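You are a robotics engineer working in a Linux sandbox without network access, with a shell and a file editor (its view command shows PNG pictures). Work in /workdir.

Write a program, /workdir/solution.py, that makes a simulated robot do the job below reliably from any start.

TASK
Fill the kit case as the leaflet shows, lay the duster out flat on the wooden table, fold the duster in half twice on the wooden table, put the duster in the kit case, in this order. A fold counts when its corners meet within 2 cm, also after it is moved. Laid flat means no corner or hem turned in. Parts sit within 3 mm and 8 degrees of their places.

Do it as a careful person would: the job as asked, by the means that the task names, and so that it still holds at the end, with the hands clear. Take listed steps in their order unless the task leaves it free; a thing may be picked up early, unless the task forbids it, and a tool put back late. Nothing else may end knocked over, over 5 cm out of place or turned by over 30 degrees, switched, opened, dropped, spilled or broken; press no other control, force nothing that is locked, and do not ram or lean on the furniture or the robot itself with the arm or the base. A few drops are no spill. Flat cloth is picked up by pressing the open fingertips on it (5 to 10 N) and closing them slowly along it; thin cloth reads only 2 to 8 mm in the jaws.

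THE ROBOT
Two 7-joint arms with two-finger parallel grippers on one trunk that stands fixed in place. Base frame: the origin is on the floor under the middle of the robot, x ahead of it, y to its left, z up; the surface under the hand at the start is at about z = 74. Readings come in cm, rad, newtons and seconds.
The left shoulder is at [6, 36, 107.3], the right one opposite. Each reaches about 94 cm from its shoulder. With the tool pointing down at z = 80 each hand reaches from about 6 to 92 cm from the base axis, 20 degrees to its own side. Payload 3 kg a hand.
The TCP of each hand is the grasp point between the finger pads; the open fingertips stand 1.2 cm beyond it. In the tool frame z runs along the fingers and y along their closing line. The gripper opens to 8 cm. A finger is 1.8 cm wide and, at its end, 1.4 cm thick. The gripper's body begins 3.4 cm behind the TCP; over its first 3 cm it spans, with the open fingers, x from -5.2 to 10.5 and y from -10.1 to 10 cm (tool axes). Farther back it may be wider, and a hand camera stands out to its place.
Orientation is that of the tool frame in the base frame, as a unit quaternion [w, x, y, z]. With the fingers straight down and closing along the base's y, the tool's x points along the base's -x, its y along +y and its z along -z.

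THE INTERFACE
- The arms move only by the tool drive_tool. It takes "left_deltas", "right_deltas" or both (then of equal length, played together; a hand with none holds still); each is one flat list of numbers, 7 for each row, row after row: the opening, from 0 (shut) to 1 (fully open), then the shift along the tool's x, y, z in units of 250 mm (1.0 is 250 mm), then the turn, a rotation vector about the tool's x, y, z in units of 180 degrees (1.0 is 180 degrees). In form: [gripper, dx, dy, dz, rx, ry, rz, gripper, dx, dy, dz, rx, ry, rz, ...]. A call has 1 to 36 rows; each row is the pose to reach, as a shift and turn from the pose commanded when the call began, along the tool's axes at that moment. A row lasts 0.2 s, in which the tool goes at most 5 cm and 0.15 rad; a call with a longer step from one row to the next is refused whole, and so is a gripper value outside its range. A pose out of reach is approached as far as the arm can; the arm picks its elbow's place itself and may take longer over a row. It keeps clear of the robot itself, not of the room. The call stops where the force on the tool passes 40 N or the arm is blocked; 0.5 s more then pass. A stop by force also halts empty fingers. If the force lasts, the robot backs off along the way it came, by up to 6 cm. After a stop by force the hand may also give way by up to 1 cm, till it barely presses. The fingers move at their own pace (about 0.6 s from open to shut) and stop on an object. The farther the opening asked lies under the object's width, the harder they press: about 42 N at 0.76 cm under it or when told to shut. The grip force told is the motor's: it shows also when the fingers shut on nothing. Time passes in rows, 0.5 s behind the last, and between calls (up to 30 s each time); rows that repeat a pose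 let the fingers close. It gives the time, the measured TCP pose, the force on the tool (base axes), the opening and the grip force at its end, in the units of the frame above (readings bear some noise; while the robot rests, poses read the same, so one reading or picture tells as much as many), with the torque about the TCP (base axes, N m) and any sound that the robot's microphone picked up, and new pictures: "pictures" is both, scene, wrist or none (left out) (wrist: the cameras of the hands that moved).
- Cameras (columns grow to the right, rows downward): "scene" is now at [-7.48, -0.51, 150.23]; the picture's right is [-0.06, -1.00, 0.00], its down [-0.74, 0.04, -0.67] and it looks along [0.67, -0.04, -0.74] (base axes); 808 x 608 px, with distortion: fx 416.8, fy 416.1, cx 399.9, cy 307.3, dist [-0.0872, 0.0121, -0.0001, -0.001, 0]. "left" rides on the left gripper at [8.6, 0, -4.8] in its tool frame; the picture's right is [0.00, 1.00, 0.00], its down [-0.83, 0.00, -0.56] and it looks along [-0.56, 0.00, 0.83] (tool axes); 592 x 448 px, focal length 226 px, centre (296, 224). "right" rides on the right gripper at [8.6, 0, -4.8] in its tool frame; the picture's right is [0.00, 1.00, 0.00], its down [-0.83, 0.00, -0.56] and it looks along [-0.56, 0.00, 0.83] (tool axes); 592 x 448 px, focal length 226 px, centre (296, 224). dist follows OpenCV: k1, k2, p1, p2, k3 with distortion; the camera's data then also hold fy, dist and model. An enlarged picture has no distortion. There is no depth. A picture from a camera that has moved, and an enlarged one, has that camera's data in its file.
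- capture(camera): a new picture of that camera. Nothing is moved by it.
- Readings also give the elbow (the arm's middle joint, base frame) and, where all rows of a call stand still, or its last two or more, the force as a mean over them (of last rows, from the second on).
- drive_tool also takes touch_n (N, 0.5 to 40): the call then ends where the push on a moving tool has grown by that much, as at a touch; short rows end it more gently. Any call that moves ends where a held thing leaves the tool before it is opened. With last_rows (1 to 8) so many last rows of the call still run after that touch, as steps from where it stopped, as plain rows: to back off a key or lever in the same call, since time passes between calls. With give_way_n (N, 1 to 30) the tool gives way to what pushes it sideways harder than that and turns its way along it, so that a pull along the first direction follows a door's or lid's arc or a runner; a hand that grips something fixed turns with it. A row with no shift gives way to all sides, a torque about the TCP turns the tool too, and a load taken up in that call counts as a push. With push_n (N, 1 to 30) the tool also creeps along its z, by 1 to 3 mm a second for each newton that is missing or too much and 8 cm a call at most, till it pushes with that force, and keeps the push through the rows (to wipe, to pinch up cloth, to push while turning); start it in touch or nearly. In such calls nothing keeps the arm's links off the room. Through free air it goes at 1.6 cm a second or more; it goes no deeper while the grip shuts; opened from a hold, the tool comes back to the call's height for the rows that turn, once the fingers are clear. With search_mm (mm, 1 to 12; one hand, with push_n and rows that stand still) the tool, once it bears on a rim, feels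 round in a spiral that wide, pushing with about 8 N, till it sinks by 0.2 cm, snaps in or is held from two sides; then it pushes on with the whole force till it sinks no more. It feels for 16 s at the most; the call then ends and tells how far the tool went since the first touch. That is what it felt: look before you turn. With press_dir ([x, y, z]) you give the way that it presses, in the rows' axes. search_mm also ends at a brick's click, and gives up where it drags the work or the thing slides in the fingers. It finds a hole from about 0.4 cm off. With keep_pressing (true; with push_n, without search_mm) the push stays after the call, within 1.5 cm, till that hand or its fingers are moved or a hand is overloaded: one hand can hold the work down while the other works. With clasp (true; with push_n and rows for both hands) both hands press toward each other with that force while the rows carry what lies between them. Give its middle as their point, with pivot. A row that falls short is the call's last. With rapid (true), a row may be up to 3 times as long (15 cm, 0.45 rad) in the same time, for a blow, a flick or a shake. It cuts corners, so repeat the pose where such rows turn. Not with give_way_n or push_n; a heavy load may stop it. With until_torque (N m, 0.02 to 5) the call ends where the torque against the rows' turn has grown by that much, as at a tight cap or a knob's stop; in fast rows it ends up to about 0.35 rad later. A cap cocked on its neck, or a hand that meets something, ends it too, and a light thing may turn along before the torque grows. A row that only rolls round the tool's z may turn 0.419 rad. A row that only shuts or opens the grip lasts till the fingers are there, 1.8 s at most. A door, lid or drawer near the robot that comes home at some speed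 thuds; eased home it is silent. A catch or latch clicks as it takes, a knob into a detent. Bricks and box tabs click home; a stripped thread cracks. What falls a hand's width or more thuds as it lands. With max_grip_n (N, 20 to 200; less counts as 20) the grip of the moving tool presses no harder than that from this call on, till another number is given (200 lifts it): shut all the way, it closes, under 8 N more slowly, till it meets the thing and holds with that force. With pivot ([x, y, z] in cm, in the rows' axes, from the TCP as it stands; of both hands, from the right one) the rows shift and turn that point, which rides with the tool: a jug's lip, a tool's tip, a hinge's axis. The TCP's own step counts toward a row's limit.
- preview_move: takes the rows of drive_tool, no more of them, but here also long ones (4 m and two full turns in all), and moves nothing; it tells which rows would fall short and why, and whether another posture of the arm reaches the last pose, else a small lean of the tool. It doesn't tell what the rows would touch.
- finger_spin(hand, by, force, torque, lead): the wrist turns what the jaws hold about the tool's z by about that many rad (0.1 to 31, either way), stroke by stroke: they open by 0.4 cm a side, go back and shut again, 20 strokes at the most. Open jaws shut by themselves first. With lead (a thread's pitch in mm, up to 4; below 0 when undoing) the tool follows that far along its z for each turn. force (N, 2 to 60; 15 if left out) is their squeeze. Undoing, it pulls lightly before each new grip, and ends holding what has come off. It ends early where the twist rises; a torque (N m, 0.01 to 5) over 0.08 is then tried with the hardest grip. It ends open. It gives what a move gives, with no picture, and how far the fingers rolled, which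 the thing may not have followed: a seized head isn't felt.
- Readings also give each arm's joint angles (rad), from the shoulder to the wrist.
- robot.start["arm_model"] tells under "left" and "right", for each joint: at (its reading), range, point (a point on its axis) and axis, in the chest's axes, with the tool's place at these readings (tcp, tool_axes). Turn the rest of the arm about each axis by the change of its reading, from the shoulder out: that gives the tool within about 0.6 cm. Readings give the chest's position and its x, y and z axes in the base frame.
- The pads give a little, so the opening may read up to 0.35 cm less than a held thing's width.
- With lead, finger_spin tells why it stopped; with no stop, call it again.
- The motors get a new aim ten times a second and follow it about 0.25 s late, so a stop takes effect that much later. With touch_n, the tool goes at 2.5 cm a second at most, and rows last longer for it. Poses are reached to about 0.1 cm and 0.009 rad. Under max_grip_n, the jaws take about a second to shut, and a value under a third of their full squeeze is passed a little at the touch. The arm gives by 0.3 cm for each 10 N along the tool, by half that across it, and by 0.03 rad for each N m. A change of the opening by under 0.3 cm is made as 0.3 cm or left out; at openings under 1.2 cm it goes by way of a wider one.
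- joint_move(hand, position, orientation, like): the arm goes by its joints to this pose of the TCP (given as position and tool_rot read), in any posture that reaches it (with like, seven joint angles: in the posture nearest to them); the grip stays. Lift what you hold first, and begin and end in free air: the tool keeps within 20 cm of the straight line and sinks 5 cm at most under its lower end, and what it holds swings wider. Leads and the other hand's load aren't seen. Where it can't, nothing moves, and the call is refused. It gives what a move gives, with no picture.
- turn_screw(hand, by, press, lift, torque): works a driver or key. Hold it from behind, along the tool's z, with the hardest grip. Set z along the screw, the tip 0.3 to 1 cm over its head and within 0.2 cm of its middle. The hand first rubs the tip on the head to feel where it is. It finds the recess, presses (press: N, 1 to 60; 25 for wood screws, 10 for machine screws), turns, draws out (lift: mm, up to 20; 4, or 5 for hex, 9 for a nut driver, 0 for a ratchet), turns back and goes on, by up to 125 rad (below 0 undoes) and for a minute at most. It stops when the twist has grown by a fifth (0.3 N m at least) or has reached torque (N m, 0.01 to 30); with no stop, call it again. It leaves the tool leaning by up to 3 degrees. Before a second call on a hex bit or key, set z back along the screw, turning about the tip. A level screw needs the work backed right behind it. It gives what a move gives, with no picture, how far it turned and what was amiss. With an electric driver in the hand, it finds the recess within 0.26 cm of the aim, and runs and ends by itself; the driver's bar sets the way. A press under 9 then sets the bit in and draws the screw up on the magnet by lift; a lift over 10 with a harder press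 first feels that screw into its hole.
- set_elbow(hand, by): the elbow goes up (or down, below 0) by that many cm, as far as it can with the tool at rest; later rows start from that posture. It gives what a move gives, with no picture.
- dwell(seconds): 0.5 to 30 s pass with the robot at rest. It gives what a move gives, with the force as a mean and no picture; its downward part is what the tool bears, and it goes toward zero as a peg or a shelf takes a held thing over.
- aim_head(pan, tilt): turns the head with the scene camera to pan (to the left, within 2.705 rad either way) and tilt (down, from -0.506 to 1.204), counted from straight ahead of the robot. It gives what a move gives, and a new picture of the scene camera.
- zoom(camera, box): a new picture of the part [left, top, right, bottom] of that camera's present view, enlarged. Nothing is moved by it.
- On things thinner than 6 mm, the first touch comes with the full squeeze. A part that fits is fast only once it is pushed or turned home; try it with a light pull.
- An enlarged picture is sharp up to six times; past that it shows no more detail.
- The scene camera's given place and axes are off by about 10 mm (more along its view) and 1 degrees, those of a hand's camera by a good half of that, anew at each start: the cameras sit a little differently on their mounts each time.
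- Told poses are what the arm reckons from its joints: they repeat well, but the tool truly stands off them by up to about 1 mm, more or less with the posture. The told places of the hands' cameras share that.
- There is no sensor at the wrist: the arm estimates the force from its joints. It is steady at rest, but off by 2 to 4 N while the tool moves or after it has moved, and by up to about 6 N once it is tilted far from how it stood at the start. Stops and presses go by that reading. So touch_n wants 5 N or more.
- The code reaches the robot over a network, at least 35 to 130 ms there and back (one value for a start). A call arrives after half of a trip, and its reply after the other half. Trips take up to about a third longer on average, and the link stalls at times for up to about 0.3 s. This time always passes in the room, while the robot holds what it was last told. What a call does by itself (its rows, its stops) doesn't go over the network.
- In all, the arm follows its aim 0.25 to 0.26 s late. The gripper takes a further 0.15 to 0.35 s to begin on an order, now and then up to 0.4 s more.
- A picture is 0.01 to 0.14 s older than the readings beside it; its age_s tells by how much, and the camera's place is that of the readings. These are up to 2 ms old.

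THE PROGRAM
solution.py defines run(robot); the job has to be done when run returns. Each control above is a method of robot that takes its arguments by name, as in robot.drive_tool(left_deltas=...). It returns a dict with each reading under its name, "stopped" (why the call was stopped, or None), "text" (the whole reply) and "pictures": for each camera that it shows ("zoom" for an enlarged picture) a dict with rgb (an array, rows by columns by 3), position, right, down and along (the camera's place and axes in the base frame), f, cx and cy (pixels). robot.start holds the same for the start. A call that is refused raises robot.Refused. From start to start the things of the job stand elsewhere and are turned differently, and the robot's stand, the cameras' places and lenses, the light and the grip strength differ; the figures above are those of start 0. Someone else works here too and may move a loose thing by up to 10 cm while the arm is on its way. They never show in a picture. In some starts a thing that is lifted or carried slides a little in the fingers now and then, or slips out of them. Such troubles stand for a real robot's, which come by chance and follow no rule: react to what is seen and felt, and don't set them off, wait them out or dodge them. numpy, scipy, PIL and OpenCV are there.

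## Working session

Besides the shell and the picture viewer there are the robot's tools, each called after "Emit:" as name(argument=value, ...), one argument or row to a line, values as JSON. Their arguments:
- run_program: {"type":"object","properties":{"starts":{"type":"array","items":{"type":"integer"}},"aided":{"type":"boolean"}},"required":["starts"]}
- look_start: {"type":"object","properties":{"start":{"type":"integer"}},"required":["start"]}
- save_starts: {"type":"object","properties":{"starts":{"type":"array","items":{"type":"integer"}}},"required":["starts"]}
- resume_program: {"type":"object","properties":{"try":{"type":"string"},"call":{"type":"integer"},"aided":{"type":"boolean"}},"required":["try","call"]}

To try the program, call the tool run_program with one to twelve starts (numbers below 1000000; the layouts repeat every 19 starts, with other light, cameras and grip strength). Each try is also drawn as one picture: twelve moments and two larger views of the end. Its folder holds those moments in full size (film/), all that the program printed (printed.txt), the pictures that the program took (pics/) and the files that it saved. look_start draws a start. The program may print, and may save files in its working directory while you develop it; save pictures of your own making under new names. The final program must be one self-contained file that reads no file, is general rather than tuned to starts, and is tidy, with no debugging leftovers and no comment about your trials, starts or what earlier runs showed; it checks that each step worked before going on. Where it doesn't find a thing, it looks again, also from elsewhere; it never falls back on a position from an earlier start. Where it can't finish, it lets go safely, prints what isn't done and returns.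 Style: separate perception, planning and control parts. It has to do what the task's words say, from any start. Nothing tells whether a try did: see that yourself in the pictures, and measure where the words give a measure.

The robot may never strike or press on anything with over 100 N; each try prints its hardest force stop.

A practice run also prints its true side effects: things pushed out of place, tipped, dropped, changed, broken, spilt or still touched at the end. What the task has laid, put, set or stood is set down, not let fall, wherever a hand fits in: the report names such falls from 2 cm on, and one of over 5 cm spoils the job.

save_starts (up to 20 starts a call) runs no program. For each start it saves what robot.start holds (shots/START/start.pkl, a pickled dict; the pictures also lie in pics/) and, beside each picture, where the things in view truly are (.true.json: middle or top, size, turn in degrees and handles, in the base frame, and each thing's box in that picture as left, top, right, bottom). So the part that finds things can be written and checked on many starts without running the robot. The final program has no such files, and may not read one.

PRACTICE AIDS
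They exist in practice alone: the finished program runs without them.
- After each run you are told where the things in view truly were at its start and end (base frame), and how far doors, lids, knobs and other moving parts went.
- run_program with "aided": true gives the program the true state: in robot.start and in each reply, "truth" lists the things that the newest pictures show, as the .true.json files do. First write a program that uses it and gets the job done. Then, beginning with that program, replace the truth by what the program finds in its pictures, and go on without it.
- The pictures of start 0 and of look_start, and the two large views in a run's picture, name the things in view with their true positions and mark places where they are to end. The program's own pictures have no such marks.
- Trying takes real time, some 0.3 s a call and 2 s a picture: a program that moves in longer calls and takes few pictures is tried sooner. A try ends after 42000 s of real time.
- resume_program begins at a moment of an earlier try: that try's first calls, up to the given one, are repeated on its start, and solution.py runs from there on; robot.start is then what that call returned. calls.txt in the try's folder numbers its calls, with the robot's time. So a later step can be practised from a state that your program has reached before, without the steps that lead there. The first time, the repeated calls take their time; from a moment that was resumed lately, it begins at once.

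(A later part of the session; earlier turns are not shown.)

```bash
cd /workdir && cat src/g_room.py src/h_plan_duster.py
```

```text
# =====================================================================================
# Planning
# =====================================================================================
# A step is a dict that gives a pose for one hand or for both.

SHOULDER = {hand: np.array([6.0, 36.0 * SIDE[hand], 107.3]) for hand in HANDS}
WRIST_MIDDLE = {"left": -50.0, "right": 45.0}    # the middle of each wrist's range of yaw
FULL_OPENING = 8.0


def box_points(low, high, spacing=1.2):
    """Points all over the faces of a box."""
    ticks = [np.linspace(a, b, int(np.ceil((b - a) / spacing)) + 1) for a, b in zip(low, high)]
    points = np.stack(np.meshgrid(*ticks), -1).reshape(-1, 3)
    return points[np.any((points == low) | (points == high), axis=1)]


HAND_BODY = np.vstack([
    box_points((-2.3, -10.2, -5.0), (2.3, 10.2, -3.4)),
    box_points((-3.2, -10.2, -10.2), (3.2, 10.2, -5.0)),
    box_points((-5.2, -2.0, -8.6), (-2.0, 2.0, -4.4)),
    box_points((3.0, -1.7, -7.6), (11.0, 1.7, -3.4)),
    [[5 * np.cos(a), 5 * np.sin(a), z] for a in np.arange(0, 6.2, 0.4) for z in range(-26, -10, 3)]])
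FINGER = np.vstack([box_points((-0.9, 0.0, -1.0), (0.9, 1.4, FINGERTIP), 0.5),
                    box_points((-1.05, 0.6, -3.4), (1.05, 2.5, -1.0), 0.6)])


def finger_points(opening):
    finger = FINGER + [0, opening / 2, 0]
    return np.vstack([finger, finger * [1, -1, 1]])


def resting(pose, opening, z):
    """The pose, raised or lowered so that the fingers reach down to z."""
    return pose.shifted(UP * (z - pose.place(finger_points(opening))[:, 2].min()))


def wrist_turn(hand, pose):
    """The pose's yaw, counted from the middle of the wrist's range."""
    return wrap(pose.yaw - bearing(pose.position - SHOULDER[hand]) - WRIST_MIDDLE[hand])


def unwound(hand, pose):
    """The same pose, its yaw told as the wrist reaches it."""
    middle = bearing(pose.position - SHOULDER[hand]) + WRIST_MIDDLE[hand]
    return Pose(pose.position, middle + wrist_turn(hand, pose), *pose.angles[1:])


def arm_stretch(hand, pose):
    """The distance from the shoulder to the wrist: 20 with the arm folded, 72 with it straight."""
    x, y, z = (pose.place([0, 0, -20.7]) - SHOULDER[hand]) @ pose.axes
    return float(np.hypot(np.hypot(x, y) - 8.8, z))


def reaches(hand, pose):
    return 23 < arm_stretch(hand, pose) < 70.5 and abs(wrist_turn(hand, pose)) < 152


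def pulled_into_reach(hand, pose):
    """The pose, shifted toward the shoulder as far as the arm needs."""
    back = at(unit((SHOULDER[hand] - pose.position)[:2]), 0)
    while arm_stretch(hand, pose) > 69 and dist(pose.position[:2], SHOULDER[hand][:2]) > 40:
        pose = pose.shifted(back)
    return pose


def leaned_into_reach(hand, pose):
    """The pose, leaning toward the shoulder or away from it as far as the arm needs."""
    axis = np.cross(UP, SHOULDER[hand] - pose.position) * np.sign(arm_stretch(hand, pose) - 45)
    for lean in range(0, 37, 2):
        leaned = pose.turned(axis, lean)
        if 24.5 < arm_stretch(hand, leaned) < 69:
            break
    return leaned


def interpolated(start, steps, length, turn):
    """Steps from `start` on that are at most `length` cm and `turn` degrees apart."""
    fine = []
    for step in steps:
        legs = {hand: (unwound(hand, start[hand]), unwound(hand, step.get(hand, start[hand])))
                for hand in start}
        count = 1 + int(max(max(dist(a.position, b.position) / length,
                                (0.3 * np.abs(a.angles - b.angles).sum()
                                 + 0.7 * dist(a.angles, b.angles)) / turn) for a, b in legs.values()))
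        fine += [{hand: a.toward(b, (k + 1) / count) for hand, (a, b) in legs.items()}
                 for k in range(count)]
        start = fine[-1]
    return fine


class Solid:
    """A convex obstacle, given by points on its faces and their outward normals."""

    def __init__(self, faces):
        self.normals = np.array([unit(normal) for _, normal in faces])
        self.offsets = np.array([point @ unit(normal) for point, normal in faces])

    @staticmethod
    def box(middle, half, yaw=0.0):
        axes = about(UP, yaw).T
        return Solid([(middle + sign * axes[k] * half[k], sign * axes[k])
                      for k in range(3) for sign in (-1, 1)])

    def distance(self, points):
        return float((points @ self.normals.T - self.offsets).max(1).min())


class Post:
    """An upright cylinder as an obstacle."""

    def __init__(self, place, radius, top):
        self.place, self.radius, self.top = np.array(place[:2], float), radius, top

    def distance(self, points):
        out = np.linalg.norm(points[:, :2] - self.place, axis=1) - self.radius
        return float(np.maximum(out, points[:, 2] - self.top).min())


def fixtures(table):
    """The leaflet, and the wall that runs along the table's right edge."""
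    right, left = (at(end, TABLE_Z) for end in table.leaflet)
    along = unit(left - right)
    back = np.cross(along, UP)
    face = -back * np.cos(np.radians(LEAFLET_LEAN)) + UP * np.sin(np.radians(LEAFLET_LEAN))
    leaflet = Solid([(right, face), (right, -along), (left, along),
                     (right + back * LEAFLET_DEPTH, back), (right + UP * LEAFLET_HEIGHT, UP)])
    return [leaflet, Solid([(np.array([0, table.right, 0]), [0, 1, 0])])]


def case_solids(case):
    """The case's three free walls and its rack."""
    (x, y), rim = CASE_HALF - 0.2, RIM_Z - TABLE_Z
    boxes = [((-x, 0), (0.3, y, rim)), ((0, y), (x, 0.3, rim)), ((0, -y), (x, 0.3, rim)),
             ((RACK_LOW + RACK_HIGH) / 2, (*(RACK_HIGH - RACK_LOW) / 2 + 0.4, RACK_Z - TABLE_Z))]
    return [Solid.box(case.place(middle, TABLE_Z), half, case.yaw) for middle, half in boxes]


def clearance(obstacles, pose, opening):
    """How near a hand comes to the obstacles, or its body to the table."""
    body = pose.place(HAND_BODY)
    points = np.vstack([body, pose.place(finger_points(opening))])
    return min([body[:, 2].min() - TABLE_Z] + [obstacle.distance(points) for obstacle in obstacles])


def arm_line(hand, pose):
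    """Points along the forearm and the wrist, with the elbow up."""
    shoulder, top = SHOULDER[hand], pose.place([0, 0, -20.7])
    inward = (shoulder - top) @ pose.axes
    wrist = top + pose.axes[:, :2] @ unit(inward[:2]) * 8.8
    way, length = unit(wrist - shoulder), min(dist(wrist, shoulder), 71.9)
    along = (32.7 ** 2 - 39.3 ** 2 + length ** 2) / (2 * length)
    elbow = shoulder + way * along + unit(UP - way * way[2]) * np.sqrt(max(32.7 ** 2 - along ** 2, 0))
    return np.vstack([np.linspace(elbow, wrist, 12), np.linspace(wrist, top, 3),
                      pose.place([[0, 0, z] for z in (-25, -15)])])


def arms_gap(step):
    """The room left between the two arms."""
    lines = [arm_line(hand, step[hand]) for hand in HANDS]
    left, right = (step[hand].place(HAND_BODY[::3]) for hand in HANDS)
    return float(min(spatial.distance.cdist(*lines).min() - 14,
                     spatial.distance.cdist(left, right).min() - 0.5,
                     spatial.distance.cdist(left, lines[1]).min() - 7,
                     spatial.distance.cdist(right, lines[0]).min() - 7))


def is_free(obstacles, step, opening=0.0):
    """Whether the hands reach a step, clear of the room and of each other."""
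    return (all(reaches(hand, pose) and clearance(obstacles, pose, opening) > 0.5
                for hand, pose in step.items()) and (len(step) < 2 or arms_gap(step) > 1.0))


PINCH_Z = TABLE_Z + FINGERTIP + 0.2
HALF_FOLD = DUSTER_SIDE / 2


def cheapest(choices):
    """The things of (cost, thing) pairs, the cheapest first."""
    return [thing for _, thing in sorted(choices, key=lambda choice: choice[0])]


class Pinch:
    """Where open fingertips press on the cloth before they close."""

    def __init__(self, site, yaw, pitch, opening):
        self.pose = resting(Pose(at(site, 0), yaw, pitch), opening, TABLE_Z + 0.15)
        self.opening = opening


def poses_of(pinches):
    return {hand: pinch.pose for hand, pinch in pinches.items()}


class Pair:
    """Two hands that hold the duster between them, and move as one."""

    def __init__(self, step):
        across = (step["left"].position - step["right"].position)[:2]
        self.middle = (step["left"].position + step["right"].position)[:2] / 2
        self.span = float(np.linalg.norm(across))
        self.turn = wrap(bearing(across) - 90)
        self.angles = {hand: unwound(hand, step[hand]).angles - [self.turn, 0, 0] for hand in HANDS}

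    def eased(self, share, lean):
        """The pair with its hands turned along the held edge by a share, and leaning toward the robot."""
        pair = copy.copy(self)
        pair.angles = {hand: np.array([yaw - share * wrap(yaw, 180), -lean * np.sign(heading(yaw)[0]), 0])
                       for hand, (yaw, _, _) in self.angles.items()}
        return pair

    def step(self, middle, z, span=None, turn=0.0):
        half = heading(90 + turn) * (self.span if span is None else span) / 2
        return {hand: leaned_into_reach(hand, Pose(at(middle + SIDE[hand] * half, z),
                                                   *self.angles[hand] + [turn, 0, 0]))
                for hand in HANDS}

    def can_turn(self, middle, turn=0.0):
        """Whether both wrists get to this turn without unwinding."""
        return all(abs(self.angles[hand][0] + turn - WRIST_MIDDLE[hand]
                       - bearing(pose.position - SHOULDER[hand])) < 150
                   for hand, pose in self.step(middle, 100, None, turn).items())

    def swing(self, middle, low, high, turn=0.0):
        """Steps that lift the duster straight up to `low`, then carry and turn it on the way up."""
        return [self.step(self.middle + (middle - self.middle) * share, low + (high - low) * share ** 0.7,
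                          None, self.turn + (turn - self.turn) * share) for share in np.linspace(0, 1, 6)]


def landed(step):
    """The step with the hands so low that their fingers can just open."""
    return {hand: resting(pose, 7.0, TABLE_Z + 0.45) for hand, pose in step.items()}


class Spread:
    """A plan to hold the duster up taut by two tips, and to draw it down on the table.

    Its lower edge lands at x = `first`, and the hands end at x = `last`.
    """

    def __init__(self, pinches, pair, lane, first, last, drop):
        self.pinches, self.pair, self.lane, self.first, self.last = pinches, pair, lane, first, last
        self.way = np.sign(last - first)
        self.touch_z = PINCH_Z + drop
        self.hang = np.array([min(first, last) + (12 if self.way > 0 else 20), lane])

    def lift(self):
        return Pair(poses_of(self.pinches)).swing(self.hang, 90, self.touch_z + 2.5)

    def stretched(self):
        pair = Pair(poses_of(self.pinches))
        return pair.step(self.hang, self.touch_z + 2.5, min(pair.span + 14, 44))

    def lay(self, span):
        first, last, way, z = self.first, self.last, self.way, self.touch_z
        slope = np.linspace((first + way * 3.5, z - 2), (last - way * 1.5, PINCH_Z + 1.5), 4)
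        steps = [self.pair.step((x, self.lane + max(span - 31, 0) / 2), height, span)
                 for x, height in ((first, z + 2.5), (first + way * 0.5, z), *slope, (last, PINCH_Z))]
        return steps[:-1] + [landed(steps[-1])]


class Fold:
    """A plan to lift the duster by its middle line, and to lay it down doubled round `centre`.

    The crease ends on the side of the centre that has the bearing `way`.
    """

    def __init__(self, pinches, centre, way):
        self.pinches, self.centre, self.way = pinches, centre, heading(way)
        self.pair, self.turn = Pair(poses_of(pinches)), wrap(way, 180)

    def steps(self):
        z = PINCH_Z + HALF_FOLD - 2.3
        steps = self.pair.swing(self.centre - self.way * 11.5, z + 4, z + 4, self.turn)
        steps += [self.pair.step(self.centre + self.way * along, height, None, self.turn)
                  for along, height in ((-11.2, z + 1.5), (-10.4, z), (-8.2, z - 2))]
        return steps + [landed(self.pair.step(self.centre + self.way * 6.3, PINCH_Z, None, self.turn))]


def hems(sheet):
    """(cost, tip, tip) of the stretches of the outline that may be hems, counter-clockwise."""
    ends = [sheet.tip_at(tip.index + way * int(run / OUTLINE_STEP - 3))
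            for tip in sheet.tips if tip.crisp for way, run in zip((-1, 1), tip.runs)]
    ends = [end for end in ends if dist(end.place, sheet.tip_near(end.place).place) > 4]
    found = []
    for a, b in itertools.permutations(sheet.tips + ends, 2):
        length, count = dist(a.place, b.place), (b.index - a.index) % len(sheet.outline)
        crisp = a.crisp + b.crisp
        if (DUSTER_SIDE - (14 if crisp else 7) < length < DUSTER_SIDE + 2.5
                and count * OUTLINE_STEP < 1.4 * length):
            blunt = sum(np.clip(tip.angle - 95, 0, 45) + max(75 - tip.angle, 0) / 2 for tip in (a, b))
            found.append((abs(length - DUSTER_SIDE) * (0.5 if crisp else 1) + blunt / 12 - 6 * crisp
                          + sheet.bulge(sheet.stretch(a.index, count)), a, b))
    return found


def likely_corners(sheet):
    """The tips: first those that stand out like the duster's own corners and lie near the robot."""
    return cheapest((max(tip.angle, 90) - 40 * tip.crisp - 4 * np.clip(min(tip.runs), 10, 20)
                     - 2 * dist(tip.place, sheet.middle) + tip.place[0], tip) for tip in sheet.tips)


def kite_flank(sheet, head):
    """The point on the side of the trailing end, after the duster was dragged by `head`."""
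    spokes = sheet.outline - head.place
    reach = np.linalg.norm(spokes, axis=1)
    aside = np.abs(spokes @ perp(unit(spokes[reach.argmax()])))
    return sheet.tip_at(int(np.where(reach > min(DUSTER_SIDE, reach.max() - 3), aside, -1).argmax()))


class DusterPlanner:
    """Works out where the hands take the duster, and where they lay it down."""
    BOTTOM_LEAD = 0.65               # moves the first crease, so that the lower hem stands out

    def __init__(self, table, case):
        self.table, self.case = table, case
        self.obstacles = fixtures(table) + case_solids(case) + [
            Solid.box(case.place([ROW_X, 0], TABLE_Z), [3.0, 10.0, 9.3], case.yaw)]
        self.case_side = case.place([CASE_HALF, CASE_HALF * [-1, 1]])[:, 1].max()
        self.lane = max(self.case_side + 20, 0.0)

    def allows(self, pinches):
        """Whether the hands fit at these pinches, with their fingertips on the table."""
        step = poses_of(pinches)
        return (all(self.table.holds(pinch.pose.place(np.outer([-0.5, 0.5], [0, pinch.opening, 0])), 0.5).all()
                    and is_free(self.obstacles, {hand: pinch.pose}, pinch.opening)
                    for hand, pinch in pinches.items())
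                and (len(step) < 2 or min(arms_gap({hand: pose.raised_to(z) for hand, pose in step.items()})
                                          for z in (PINCH_Z, 92)) > 1.2))

    def pinches(self, hand, tip, deeper=0.0):
        """(cost, pinch) of the ways to take a tip.

        Best the fingers stand on the table on either side of it, and so gather all its layers.
        Else they close along one of its edges, or farther inside.
        """
        half = np.radians(tip.angle / 2)
        depth = np.clip(2.1 / np.tan(half), 1.3, 3.5)
        ways = [(abs(skew) / 12, skew, depth, 0.55 * np.sign(skew) * np.sin(2 * half), 7.5 - deeper / 2)
                for skew in (0, -15, 15)]
        if tip.angle < 125:
            along = 2.0 + 1.4 / np.tan(2 * half)
            ways += [(4.0, side * (90 - tip.angle / 2), along * np.cos(half) + 1.4 * np.sin(half),
                      side * (along * np.sin(half) - 1.4 * np.cos(half)), 5.0) for side in (-1, 1)]
        choices = []
        for (cost, skew, inside, aside, opening), flip in itertools.product(ways, (0, 180)):
            site = tip.place + tip.inward * (inside + deeper) - perp(tip.inward) * aside
            tries = ((more + abs(pitch) / 12, Pinch(site + tip.inward * more, bearing(tip.inward) + skew + flip,
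                                                    pitch, opening))
                     for more in (0, 1, 2, 3.5, 5) for pitch in (0, -12, 12, -24, 24))
            choices += itertools.islice(((cost + more + (wrist_turn(hand, pinch.pose) / 120) ** 2, pinch)
                                         for more, pinch in tries if self.allows({hand: pinch})), 1)
        return choices

    def drag(self, hand):
        """Steps that hang the duster from one hand and draw it out along the table, to the left."""
        x, y = self.table.front + 16, np.clip(self.case_side + 10, -16, self.table.left - 52)
        places = ((x, y, 123), (x, y + 3, 118), (x, y + 24, 94), (x, y + 45, PINCH_Z + 1))
        if hand == "right":
            places = ((x, self.lane - 5, 100), (x, self.lane + 10, PINCH_Z + 2))
        return [{hand: leaned_into_reach(hand, Pose(place, WRIST_MIDDLE[hand]))} for place in places]

    def spread(self, a, b, is_hem):
        """The best plan to spread the duster from two tips, or None.

        A hem is laid with the same face up if that can be done, since turning it over twists its corners.
        """
        rated = []
        for behind, tips in ((False, (a, b)), (True, (b, a))):
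            turn = wrap(bearing(tips[0].place - tips[1].place) - 90)
            choices = (self.pinches(hand, tip) if abs(turn) < 115 else [] for hand, tip in zip(HANDS, tips))
            for (first, left), (second, right) in itertools.product(*choices):
                askew = sum(abs(wrap(pinch.pose.yaw - turn)) for pinch in (left, right))
                rated.append((first + second + (turn / 70) ** 2 + askew / 120 + 3 * (behind and is_hem),
                              ({"left": left, "right": right}, behind and is_hem)))
        middle, across = (self.table.front + 14, self.lane + 4), perp(unit(b.place - a.place))
        options = list(itertools.islice(
            ((pinches, away) for pinches, away in cheapest(rated)
             if Pair(poses_of(pinches)).can_turn(middle) and self.allows(pinches)), 10))
        plans = (self.fit_spread(pinches, away, abs((Pair(poses_of(pinches)).middle - a.place) @ across))
                 for pinches, away in options + [(pinches, False) for pinches, away in options[:3] if away])
        return next(filter(None, plans), None)

    def fit_spread(self, pinches, away, inset):
        """The plan that lays the duster between the table's edge and the leaflet, or None."""
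        pair, front, inset = Pair(poses_of(pinches)), self.table.front, np.clip(inset, 1.2, 3.0)
        for ease, lane in itertools.product(((0, 0), (0.5, 0), (1, 0), (1, 12), (1, 22)),
                                            self.lane + np.array([0, 4, 8])):
            back = self.table.clear_to(lane - 19, lane + 19) - 0.7
            margin = np.clip(back - front - DUSTER_SIDE - 0.5, 1.7, 3.5)
            first, last = min(back, front + 42), front + margin + inset
            if away:
                first, last = front - 4, front + margin + DUSTER_SIDE - inset
            plan = Spread(pinches, pair.eased(*ease), lane, first, last, DUSTER_SIDE - inset)
            steps = plan.lay(DUSTER_SIDE - 2.5)
            if all(is_free(self.obstacles, steps[k], 7.0) for k in (-1, 0)):
                return plan
        return None

    def has_room_for(self, centre, way, half):
        """Whether a folded duster, with these half sizes along and across `way`, can lie here."""
        rim = np.array([[-1, -1], [1, -1], [1, 1], [-1, 1]]) * half @ [heading(way), heading(way + 90)]
        rim = centre + np.linspace(rim, np.roll(rim, 1, 0), 12).reshape(-1, 2)
        points = np.c_[rim, np.full(len(rim), TABLE_Z + 0.5)]
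        return self.table.holds(rim, 0.6).all() and all(o.distance(points) > 0.6 for o in self.obstacles)

    def fit_fold(self, pinches, centre, way):
        plan = Fold(pinches, centre, way)
        if plan.pair.can_turn(centre, plan.turn) and all(
                is_free(self.obstacles, step, 3.0) for step in plan.steps()[-5:]):
            return plan
        return None

    def first_fold(self, corners):
        """The plan for the flat duster. It leaves the strip aslant, so that both hands get at it."""
        right, left = (corners[0] + corners[3]) / 2, (corners[1] + corners[2]) / 2
        back = -perp(unit(left - right))
        pinches = {hand: Pinch(end + back * self.BOTTOM_LEAD - SIDE[hand] * perp(back) * 1.3,
                               bearing(back) - SIDE[hand] * 90, 0, 5.5)
                   for hand, end in (("left", left), ("right", right))}
        if not self.allows(pinches):
            return None
        for way, x, y in itertools.product((140, 145, 150, 135), (19.5, 18.5, 17.5, 16.5), (6, 9, 3, 12, 0)):
            centre, half = np.array([self.table.front + x, self.lane + y]), heading(way) * HALF_FOLD / 2
            if (self.has_room_for(centre, way, [HALF_FOLD / 2 + 0.7, HALF_FOLD])
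                    and self.second_fold(centre + half, centre - half, way + 180, spare=2.0)):
                plan = self.fit_fold(pinches, centre, way)
                if plan:
                    return plan
        return None

    def second_fold(self, crease, hem, way, spare=0.0):
        """The plan for the strip, from the middles of its crease and of its lower hem.

        The right fingertips lean outward and press on the lower layer where it stands out, so
        that they take both layers. `way` is the bearing from the crease to the hem.
        """
        out = heading(way)
        for lean in (0, 6, 12):
            pinches = {"left": Pinch(crease + out * (0.8 + spare / 2), way, -10 - lean, 7.0),
                       "right": Pinch(hem - out * 1.0, way + 180, -15 - lean / 2, 7.0)}
            for x, y in itertools.product((17, 19, 15), (5, 8, 2, -2)) if self.allows(pinches) else ():
                centre = np.array([self.table.front + x, self.lane + y])
                plan = self.has_room_for(centre, 0, [HALF_FOLD / 2 + 2] * 2) and self.fit_fold(pinches, centre, 0)
                if plan:
                    return plan
        return None

    def stack_pinch(self, corner, inward):
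        """The right hand's pinch across the folded duster's four corners, or None."""
        pinches = (Pinch(corner + inward * 3.0, bearing(inward), pitch, FULL_OPENING) for pitch in (0, -10, 10, 20))
        return next((pinch for pinch in pinches if self.allows({"right": pinch})), None)

    @staticmethod
    def carry(pinch, centre, way, floor):
        """Steps that hang the folded duster from its corners, and lay it round `centre`.

        The corners end on the side of the centre that has the bearing `way`.
        """
        inward = at(heading(pinch.pose.yaw), 0)
        lift = [pinch.pose.shifted(inward * along + UP * up) for along, up in ((3, 10), (13, 24))]
        lay = [Pose(at(centre + heading(way) * along, floor + up), way + 180)
               for along, up in ((-3, 26), (-3, 21), (0, 15.5), (4, 8.5), (9.2, 1.9))]
        return [[{"right": leaned_into_reach("right", pose)} for pose in poses] for poses in (lift + lay[:1], lay[1:])]
```

```bash
cd /workdir && cat src/m_place.py src/p_duster.py; cat dev/lab.py dev/c2.py dev/c5.py dev/c6.py
```

```text
class Workplace:
    """The robot at its table: surveys it, and takes the hands about it."""
    LOOKOUTS = ((40, -34), (52, -18), (50, -48))
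    RACK_VIEWS = {"right": ((-4, 2, 94, 0, 10), (-6, -2, 100, 70, 10), (-6, 3, 100, -80, 10)),
                  "left": ((-12, 20, 104, -30, 0), (-8, 24, 108, -90, 0), (-6, 24, 104, -140, 0))}

    def __init__(self, robot):
        self.arms, self.eyes = Arms(robot), Eyes(robot)
        self.case = self.table = None

    # ---- getting about

    def park(self, hand):
        """A pose in which a hand is out of the other's way and view."""
        if hand == "left":
            return Pose((34, 42, 112))
        return Pose((28, -42 if self.case is None else self.case.middle[1] - 13, 114))

    def make_room_for(self, hand):
        other = HANDS[1 - HANDS.index(hand)]
        if not self.arms.is_at({other: self.park(other)}):
            self.go({other: self.park(other)})

    def go(self, goal, onward=(), opening=None):
        """Takes hands to a step by a free way: directly, from above, or from their parking places."""
        arms = self.arms
        over = {hand: leaned_into_reach(hand, pose.raised_to(max(pose.position[2], 104)))
                for hand, pose in goal.items()}
        arms.rise(goal, min(88, *(pose.position[2] for pose in goal.values())))
        if arms.travel(goal, onward, opening):
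            return True
        for retreat in (False, True):
            arms.rise(goal, 104)
            for hand in goal if retreat else ():
                arms.travel({hand: self.park(hand)})
                arms.untangle(hand, self.park(hand))
            if arms.travel(over, [goal, *onward], opening) and arms.move(goal):
                return True
        return False

    def approach(self, step, opening, height=84):
        """Takes open hands down on a step from above."""
        above, near = ({hand: pose.raised_to(z(pose)) for hand, pose in step.items()}
                       for z in (lambda pose: height, lambda pose: pose.position[2] + 2.5))
        return (self.go(above, [step], opening) and self.arms.move(near, pace=3.0)
                and self.arms.move(step, pace=1.3))

    # ---- surveying

    def find_case(self):
        for x, y in self.LOOKOUTS:
            self.go({"left": self.park("left"), "right": Pose((x, y, 114))})
            case, match = match_rack(self.eyes.look("right"), (x - 5, y - 41), (x + 60, y + 34),
                                     0.25, range(-30, 31, 5))
            if match > 0.7:
                return case
        raise Unfinished("the kit case can't be found")

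    def overview(self):
        """Pictures of the whole table from both hands."""
        x, y = self.case.middle
        self.go({"left": Pose((x - 3, y + 45, 116), 0, 5),
                 "right": pulled_into_reach("right", Pose((x, y + 3, 112), 0, 10))})
        return {hand: self.eyes.look(hand) for hand in HANDS}

    def rack_views(self, hand):
        """Traced pictures of the empty rack from several sides."""
        views = []
        self.make_room_for(hand)
        for x, y, z, yaw, pitch in self.RACK_VIEWS[hand]:
            pose = Pose(self.case.place([ROW_X + x, y], z), yaw, pitch)
            self.arms.move({hand: pulled_into_reach(hand, pose)})
            views.append(self.rack_view(hand, self.eyes.look(hand)))
        return views

    def rack_view(self, hand, picture):
        picture = self.eyes.enlarge(hand, picture, self.case.rack_corners(), 2.0)
        return picture, trace_rack(picture, self.case)

    def survey(self):
        """Finds the case and the table, and how the cameras sit on the hands."""
        for _ in range(3):
            self.eyes.mount = {hand: np.zeros(6) for hand in HANDS}
            self.case = self.find_case()
            overview = self.overview()
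            views = {"right": [self.rack_view("right", overview["right"])] + self.rack_views("right"),
                     "left": self.rack_views("left")}
            views = {hand: [view for view in views[hand] if view[1]] for hand in HANDS}
            if len(views["right"]) < 3 or len(views["left"]) < 2:
                continue
            right, self.case, misfit = calibrate(views["right"], self.case)
            left, _, other_misfit = calibrate(views["left"], self.case, fixed=True)
            self.eyes.mount = {"left": left, "right": right}
            self.table = Table([overview[hand].remounted(self.eyes.mount[hand]) for hand in HANDS])
            if self.table.found and max(misfit, other_misfit) < 0.04:
                self.arms.obstacles = fixtures(self.table) + case_solids(self.case)
                return
        raise Unfinished("the table and the case can't be measured")


class DusterWork:
    """Lays the duster flat, folds it twice and puts it in the case."""
    HOLDING = 0.08                   # the least opening that shows cloth between the pads
    KITE = 39.5                      # drawn out this long, the duster trails from near a corner

    def __init__(self, place):
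        self.place, self.arms, self.eyes, self.table = place, place.arms, place.eyes, place.table
        self.planner = DusterPlanner(place.table, place.case)
        self.arms.obstacles = self.planner.obstacles
        self.seen_at = self.table.left - 26
        self.trailing = 0.0          # 1 if the far hem trailed when the duster was last laid, -1 if the near

    # ---- looking

    def sheet_in(self, picture, z=TABLE_Z + 0.2, threshold=0.2):
        table = self.table
        return Sheet(Plan(picture, (table.front - 5, table.right), (table.back, table.left), z, 0.125), threshold)

    def look(self):
        """The duster's outline, seen by the left hand from right above it."""
        table, elsewhere = self.table, [self.planner.lane - 15, self.planner.lane + 30]
        for _ in range(6):
            view = pulled_into_reach("left", Pose((table.front + 15, self.seen_at, 116), 0, 20))
            aside = Pose((table.front + 4, np.clip(view.position[1] - 42, table.right + 20, -25), 110))
            if not self.place.go({"left": view, "right": aside}, opening=FULL_OPENING):
                continue
            picture = self.eyes.look("left")
            sheet = self.sheet_in(picture)
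            if not sheet.found:
                self.seen_at = elsewhere.pop() if elsewhere else self.seen_at
            elif abs(sheet.middle[1] - self.seen_at) > 12:
                self.seen_at = sheet.middle[1]
            else:
                outline = np.c_[sheet.outline, np.full(len(sheet.outline), TABLE_Z)]
                closer = self.sheet_in(self.eyes.enlarge("left", picture, outline, 2.0))
                return closer if closer.found else sheet
        raise Unfinished("the duster can't be found")

    # ---- taking and letting go

    def holds(self, hand):
        return self.arms.opening[hand] == 0 and self.arms.width(hand) > self.HOLDING

    def pinch(self, pinches, push):
        """Presses the open fingertips on the cloth and closes them along it."""
        arms = self.arms
        start = {hand: pose.shifted(pose.axes[:, 2] * -0.6) for hand, pose in poses_of(pinches).items()}
        if not self.place.approach(start, {hand: pinch.opening for hand, pinch in pinches.items()}):
            return
        shares = (1, 1, 1, 0.8, 0.6, 0.4, 0.2, 0, 0)
        rows = [{hand: pose.shifted(pose.axes[:, 1] * 0.03 * (k % 2)) for hand, pose in arms.poses(pinches).items()}
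                for k in range(len(shares))]
        openings = [{hand: pinch.opening * share for hand, pinch in pinches.items()} for share in shares]
        if not arms.send(rows, openings, push_n=push, max_grip_n=30):
            arms.jaws(pinches, 0.0)
        arms.shift(pinches, UP)

    def take(self, pinches):
        """Pinches up the cloth, once more with a hand that comes up empty; True if all hands hold it."""
        if len(pinches) == 1:
            self.place.make_room_for(*pinches)
        for push in (6.0, 9.0):
            empty = {hand: pinch for hand, pinch in pinches.items() if not self.holds(hand)}
            if empty:
                self.pinch(empty, push)
        if all(self.holds(hand) for hand in pinches):
            return True
        self.release(pinches)
        return False

    def release(self, hands, opening=7.0):
        self.arms.jaws(hands, opening, 3)
        self.arms.rise(hands, 82, pace=2.5)

    def carry(self, steps, pace):
        """Takes the duster through steps; if that fails, lowers it on the table and lets go."""
        arms = self.arms
        if arms.move(*steps, pace=pace) and all(self.holds(hand) for hand in steps[-1]):
            return True
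        holding = [hand for hand in HANDS if self.holds(hand)]
        spot = np.array([self.table.front + 12, self.planner.lane + 5])
        if len(holding) == 2:
            pair = Pair(arms.poses())
            arms.move(*pair.swing(spot, 92, 92), pair.step(spot, PINCH_Z + 1.5), pace=2.5)
        elif holding:
            self.place.make_room_for(*holding)
            arms.rise(holding, 100)
            arms.move(*({hand: leaned_into_reach(hand, Pose(at(spot, z), WRIST_MIDDLE[hand])) for hand in holding}
                        for z in (105, PINCH_Z + 3)), pace=2.5)
        self.release(holding or HANDS)
        self.seen_at = spot[1]
        return False

    # ---- laying flat

    def drag_out(self, tips, deeper):
        """Hangs the duster from the first tip in reach and draws it along the table.

        Returns where that tip ends, if the duster was drawn out in full.
        """
        for hand, tip in itertools.product(HANDS, tips):
            pinches = cheapest(self.planner.pinches(hand, tip, deeper))
            if pinches:
                break
        else:
            raise Unfinished("the duster lies out of reach")
        steps = self.planner.drag(hand)
        if not (self.take({hand: pinches[0]})
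                and self.carry([{hand: leaned_into_reach(hand, self.arms.pose(hand).raised_to(92))}, steps[0]], 3.5)
                and self.carry(steps[1:], 2.5)):
            return None
        head = self.arms.pose(hand).position[:2]
        self.release([hand], 4.0)
        self.seen_at, self.trailing = head[1] - 18, 0.0
        return head if hand == "left" else None

    def spread(self, plan):
        arms = self.arms
        if self.take(plan.pinches) and self.carry(plan.lift(), 3.5):
            arms.move(plan.stretched(), pace=0.5, touch_n=6)
            if self.carry(plan.lay(Pair(arms.poses()).span - 0.6), 2.0):
                self.release(HANDS)
                self.seen_at, self.trailing = plan.lane, -plan.way

    def hem_plans(self, sheet, most):
        """Plans to lay the duster by a hem; the one that trailed when it was last laid lies best."""
        rated = [(cost + (0.5 - self.trailing) * ((a.place + b.place) / 2 - sheet.middle)[0] / 8, (a, b))
                 for cost, a, b in hems(sheet) if cost < most]
        return filter(None, (self.planner.spread(a, b, True) for a, b in cheapest(rated)[:4]))

    def lay_flat(self):
        """Draws the duster out and lays it by its hems till it is flat; returns the plan for its first fold."""
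        head, drags, best, idle, near = None, 0, 0.0, 0, 0
        for _ in range(30):
            sheet = self.look()
            near += sheet.area > 1030
            if sheet.area > 1045 and sheet.shortfall() < min(0.75 + 0.15 * near, 1.4):
                plan = self.planner.first_fold(sheet.quadrilateral())
                if plan:
                    return plan
            best, idle = (sheet.area, 0) if sheet.area > min(best + 50, 950) else (best, idle + 1)
            tips, plans = likely_corners(sheet), self.hem_plans(sheet, 9 if head is None else -4)
            if head is not None and tips:
                tip = sheet.tip_near(head)
                tips.sort(key=lambda other: -dist(other.place, tip.place))
                if dist(tips[0].place, tip.place) > self.KITE - 2 * (drags - 1):
                    plans = itertools.chain(plans, [self.planner.spread(tip, kite_flank(sheet, tip), False)])
            elif idle > 1:
                plans = itertools.islice(plans, 1, 4 - idle)
            plan, head = next(plans, None), None
            if plan:
                drags = 0
                self.spread(plan)
            else:
                stacked = drags % 3 == 2 or (drags == 0 and sheet.is_folded())
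                head = self.drag_out(tips[:4] + [sheet.tip_at(sheet.outline[:, 0].argmin())], 3.0 * stacked)
                drags, best, idle = drags + 1, 0.0, 0
        raise Unfinished("the duster won't lie flat")

    # ---- folding

    def fold(self, plan):
        """Lays the duster down doubled and brushes its crease over; returns its outline then."""
        if not (plan and self.take(plan.pinches) and self.carry(plan.steps(), 1.8)):
            return None
        self.arms.jaws(HANDS, 3.0)
        self.arms.shift(HANDS, at(plan.way * 4.5, 0.2), pace=1.0)
        self.arms.rise(HANDS, 82)
        self.seen_at, self.trailing = plan.centre[1], 0.0
        return self.look()

    def fold_twice(self, plan):
        """The outline of the duster after both folds, or None if one goes wrong."""
        strip = self.fold(plan)
        line = strip and strip.middle_line(plan.way)
        return line and self.fold(self.planner.second_fold(*line))

    def move_folded(self, square, centre, way, floor):
        """Takes the folded duster by its four corners, which gathers them, and lays it round `centre`."""
        corner = square.quadrilateral()[3]
        pinch = self.planner.stack_pinch(corner, unit(square.middle - corner))
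        if not (pinch and self.take({"right": pinch})):
            return False
        lift, lay = self.planner.carry(pinch, centre, way, floor)
        if not (self.carry(lift, 2.0) and self.carry(lay, 1.2)):
            return False
        self.release(["right"], 5.0)
        return True

    def stow(self, square):
        case = self.place.case
        return self.move_folded(square, case.place(TRAY_MIDDLE)[:2], case.yaw - 135, TRAY_Z)

    def run(self):
        for _ in range(4):
            square = self.fold_twice(self.lay_flat())
            if square and self.stow(square):
                return
        raise Unfinished("the duster won't stay folded")
class Lab:
    """Helpers for experiments resumed from an earlier run."""
    def __init__(s, robot, table, case):
        s.robot = Spy(robot); s.n = 0
        s.place = Workplace(s.robot); s.arms = s.place.arms
        s.place.case = Case(*case); s.place.table = T = Table.__new__(Table); vars(T).update(table); T.leaflet = np.array(T.leaflet)
        s.work = DusterWork(s.place); s.planner = s.work.planner
    def corners(s):
        """far right, far left, near left, near right"""
        s.robot.capture(camera='scene'); c = np.array(TRUTH['duster']['own_corners'])[:, :2]; m = c.mean(0)
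        return np.array(sorted(c, key=lambda p: (bearing(p - m) + 90) % 360))
    def save(s, rgb, tag):
        s.n += 1; cv2.imwrite(f'top_{s.n:02d}_{tag}.jpg', cv2.resize(np.ascontiguousarray(rgb[..., ::-1]), (400, 300), interpolation=cv2.INTER_AREA))
    def snap(s, h, tag, box=(186, 200, 406, 366)):
        s.save(s.robot.zoom(camera=h, box=list(box))['pictures']['zoom']['rgb'], tag)
    def scene(s, point, tag, half=18, cam='scene'):
        pic = Picture.read(s.robot.capture(camera=cam)['pictures'][cam]); c = pic.project(point); r = half * pic.f / dist(pic.position, point)
        box = [int(v) for v in (max(c[0] - r * 1.33, 0), max(c[1] - r, 0), min(c[0] + r * 1.33, pic.size[0]), min(c[1] + r, pic.size[1]))]
        s.snap(cam, tag, box)
    def top(s, tag, xy, h='left', spots=()):
        a = s.arms; a.rise(HANDS, 88); o = HANDS[1 - HANDS.index(h)]
        s.place.go({o: Pose((40, SIDE[o] * 35, 108)), h: Pose((xy[0] - 2, xy[1], 106), 0, 25)}, opening=8)
        pic = Picture.read(s.robot.capture(camera=h)['pictures'][h])
        plan = Plan(pic, (xy[0] - 16.5, xy[1] - 22), (xy[0] + 16.5, xy[1] + 22), 74.3, .11)
        im = np.uint8(np.clip(plan.rgb, 0, 255))[::-1, ::-1].copy()
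        for p in TRUTH['duster']['own_corners']: cv2.circle(im, (int(im.shape[1] - 1 - (p[1] - plan.low[1]) / .11), int(im.shape[0] - 1 - (p[0] - plan.low[0]) / .11)), 3, (255, 0, 0), 1)
        s.save(im, tag); log('TOP', tag, TRUTH['duster']['own_corners'], mismatch(), TRUTH['duster']['top_z'])
        for p in spots:
            c = pic.project(at(p, 74.5)); s.snap(h, tag + 'z', [int(v) for v in (c[0] - 48, c[1] - 36, c[0] + 48, c[1] + 36)])
        return Sheet(plan)
def mismatch():
    c = np.array(TRUTH['duster']['own_corners'])[:, :2]
    return np.array([[dist(a, b) for b in c] for a in c])[np.triu_indices(4, 1)].round(1)
START6 = (dict(front=40.0, back=109.9, right=-58.3, left=55.4, leaflet=[[82.2, -31.9], [83.2, 10.1]]), (60.0, -29.0, 0.0))
def run(robot):
    lab = Lab(robot, *SETUP)
    try: experiment(lab, lab.arms)
    except Exception: log(traceback.format_exc()); print('crashed')
SETUP = START6
def fold1(lab, arms, centre, way=0, lead=0.0, hang=1.8):
    c = lab.corners()
    right, left = (c[0] + c[3]) / 2, (c[1] + c[2]) / 2
    back = -perp(unit(left - right))
    pinches = {h: Pinch(e + back * lead - SIDE[h] * perp(back) * 1.3, bearing(back) - SIDE[h] * 90, 0, 5.5) for h, e in (('left', left), ('right', right))}
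    ok = lab.work.take(pinches); log('TAKE', ok, [arms.width(h) for h in HANDS])
    if not ok: return
    pair, w, turn, z = Pair(poses_of(pinches)), heading(way), wrap(way, 180), PINCH_Z + 14.2
    arms.move(*pair.swing(centre - w * 15, z + hang, z + hang, turn), pace=2.0)
    lab.snap('left', 'hang', (100, 0, 492, 294)); lab.scene(at(centre - w * 15, 82), 'hang', 22)
    steps = [pair.step(centre + w * a, z + h, None, turn) for a, h in ((-13, 0.6), (-6, -2.2))]
    arms.move(*steps, pace=1.8); lab.snap('left', 'land', (100, 0, 492, 294))
    arms.move(landed(pair.step(centre + w * 6.3, PINCH_Z, None, turn)), pace=1.8)
    arms.jaws(HANDS, 3.0); arms.shift(HANDS, at(w * 4.5, 0.2), pace=1.0); arms.rise(HANDS, 82)
    sheet = lab.top('fold', centre); log('SIDES', sheet.sides(), sheet.quadrilateral(), 'call', lab.robot.n)
def experiment(lab, arms):
    fold1(lab, arms, np.array([54., 4.]))
SETUP = START6
def edge_pose(site, yaw, pitch, z):
    """the fingertips' lowest edge at site, height z above the table"""
    p = Pose((0, 0, 0), yaw, pitch); e = p.place([-0.9 * np.sign(pitch), 0, FINGERTIP])
    return p.moved_to(at(site, TABLE_Z + z) - e)
def close(arms, hands, o, push):
    P = arms.poses(hands); sh = (1, 1, 1, .85, .7, .55, .4, .2, 0, 0)
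    rows = [{h: p.shifted(p.axes[:, 1] * .03 * (k % 2)) for h, p in P.items()} for k in range(len(sh))]
    if not arms.send(rows, [{h: o * s for h in hands} for s in sh], push_n=push, max_grip_n=200): arms.jaws(hands, 0.0)
def fold2(lab, arms, crease, hem, inside, stroke, push, o=8.0, pitch=-20, tent=0):
    u = unit(crease - hem); way = bearing(u); F = lab.place.table.front
    E = lambda d, z: {'left': edge_pose(hem + u * d, way, pitch, z), 'right': edge_pose(crease - u * 0.7, way + 180, -15, max(z, 1.2))}
    if stroke:
        assert lab.place.approach(E(-1.0, 0.5), o)
        arms.move(E(-1.0, -0.1), E(stroke, -0.1), E(stroke, 0.7), E(inside, 0.7), pace=0.6)
    else: assert lab.place.approach(E(inside, 0.7), o)
    if tent:
        arms.shift(['left'], UP * .8); lab.snap('left', 'flat')
        close(arms, ['right'], o, 7); arms.shift(['right'], at(-u * tent * .25, tent), pace=1.5)
    lab.snap('left', 'before')
    if tent: arms.shift(['left'], UP * -.8)
    close(arms, ['left'] if tent else HANDS, o, push); lab.snap('left', 'shut'); lab.snap('right', 'shut'); log('GRIP', [arms.width(h) for h in HANDS])
    pair = Pair(arms.poses()); z = PINCH_Z + 16.6 - o / 2; y = 3; X = F + 15
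    step = lambda x, h: pair.step(np.array([x, y]), h)
    log('MOVE', arms.move(*pair.swing(np.array([F - 2.5, y]), z + 2, z + 2.5), pace=2.2))
    lab.snap('left', 'hang', (100, 0, 492, 294)); lab.scene(np.array([F - 2.5, y, 82]), 'hang', 14); log('HANG', TRUTH['duster']['own_corners'])
    log('MOVE', arms.move(step(F - 2.5, z - 2), step(F + 6, z - 2.5), {h: resting(p, 3.0, TABLE_Z + .8) for h, p in step(X + 8.3 - o / 2 + .6, 76).items()}, pace=1.8))
    lab.snap('left', 'down'); log('DOWN', TRUTH['duster']['own_corners'])
    arms.jaws(HANDS, 3.0); arms.shift(HANDS, np.array([5.5, 0, .2]), pace=1.0); arms.rise(HANDS, 82)
    sheet = lab.top('fold2', (X, y), spots=[(X - 8, y + 8), (X + 8, y + 8)]); log('SIDES', sheet.sides(), 'call', lab.robot.n)
def experiment(lab, arms):
    fold2(lab, arms, np.array([61.3, 3.7]), np.array([45.1, 3.7]), 1.2, 0, 9, tent=3.0)
SETUP = START6
def edge_pose(site, yaw, pitch, z):
    """the fingertips' lowest edge at site, height z above the table"""
    p = Pose((0, 0, 0), yaw, pitch); e = p.place([-0.9 * np.sign(pitch), 0, FINGERTIP])
    return p.moved_to(at(site, TABLE_Z + z) - e)
def close(arms, hands, o, push):
    P = arms.poses(hands); sh = (1, 1, 1, .85, .7, .55, .4, .2, 0, 0)
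    rows = [{h: p.shifted(p.axes[:, 1] * .03 * (k % 2)) for h, p in P.items()} for k in range(len(sh))]
    if not arms.send(rows, [{h: o * s for h in hands} for s in sh], push_n=push, max_grip_n=200): arms.jaws(hands, 0.0)
def fold2(lab, arms, crease, hem, inside, stroke, push, o=8.0, pitch=-20, tent=0):
    u = unit(crease - hem); way = bearing(u); F = lab.place.table.front
    E = lambda d, z: {'left': edge_pose(hem + u * d, way, pitch, z), 'right': edge_pose(crease - u * 0.7, way + 180, -15, max(z, 1.2))}
    if stroke:
        assert lab.place.approach(E(-1.0, 0.5), o)
        arms.move(E(-1.0, -0.1), E(stroke, -0.1), E(stroke, 0.7), E(inside, 0.7), pace=0.6)
    else: assert lab.place.approach(E(inside, 0.7), o)
    if tent:
        arms.shift(['left'], UP * .8); lab.snap('left', 'flat')
        close(arms, ['right'], o, 7); arms.shift(['right'], at(-u * tent * .25, tent), pace=1.5)
    lab.snap('left', 'before')
    if tent: arms.shift(['left'], UP * -.8)
    close(arms, ['left'] if tent else HANDS, o, push); lab.snap('left', 'shut'); lab.snap('right', 'shut'); log('GRIP', [arms.width(h) for h in HANDS])
    pair = Pair(arms.poses()); z = PINCH_Z + 16.6 - o / 2; y = 3; X = F + 15
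    step = lambda x, h: pair.step(np.array([x, y]), h)
    log('MOVE', arms.move(*pair.swing(np.array([F - 2.5, y]), z + 2, z + 2.5), pace=2.2))
    lab.snap('left', 'hang', (100, 0, 492, 294)); lab.scene(np.array([F - 2.5, y, 82]), 'hang', 14); log('HANG', TRUTH['duster']['own_corners'])
    log('MOVE', arms.move(step(F - 2.5, z - 2), step(F + 6, z - 2.5), {h: resting(p, 3.0, TABLE_Z + .8) for h, p in step(X + 8.3 - o / 2 + .6, 76).items()}, pace=1.8))
    lab.snap('left', 'down'); log('DOWN', TRUTH['duster']['own_corners'])
    arms.jaws(HANDS, 3.0); arms.shift(HANDS, np.array([5.5, 0, .2]), pace=1.0); arms.rise(HANDS, 82)
    sheet = lab.top('fold2', (X, y), spots=[(X - 8, y + 8), (X + 8, y + 8)]); log('SIDES', sheet.sides(), 'call', lab.robot.n)
def experiment(lab, arms):
    o, X = 5.0, 45.1
    lab.place.make_room_for('right')
    for y, h, pitch, stroke in ((-7, -0.1, -20, 1.0), (3.7, 0.25, -20, 1.2), (14.5, -0.1, -6, 1.0)):
        E = lambda x, z: {'right': edge_pose((X + x, y), 0, pitch, z)}
        lab.place.approach(E(-1.0, 0.5), o, 80)
        arms.move(E(-1.0, h), pace=0.6); lab.snap('right', 'start'); arms.move(E(stroke, h), pace=0.4); log('F', arms.force('right'), arms.pose('right').position); lab.snap('right', 'end')
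        arms.move(E(stroke, 1.5), pace=0.8); arms.move({'right': Pose((X + 4, y, 80), 0, 10)}); lab.snap('right', 'top', (176, 60, 416, 240))
```

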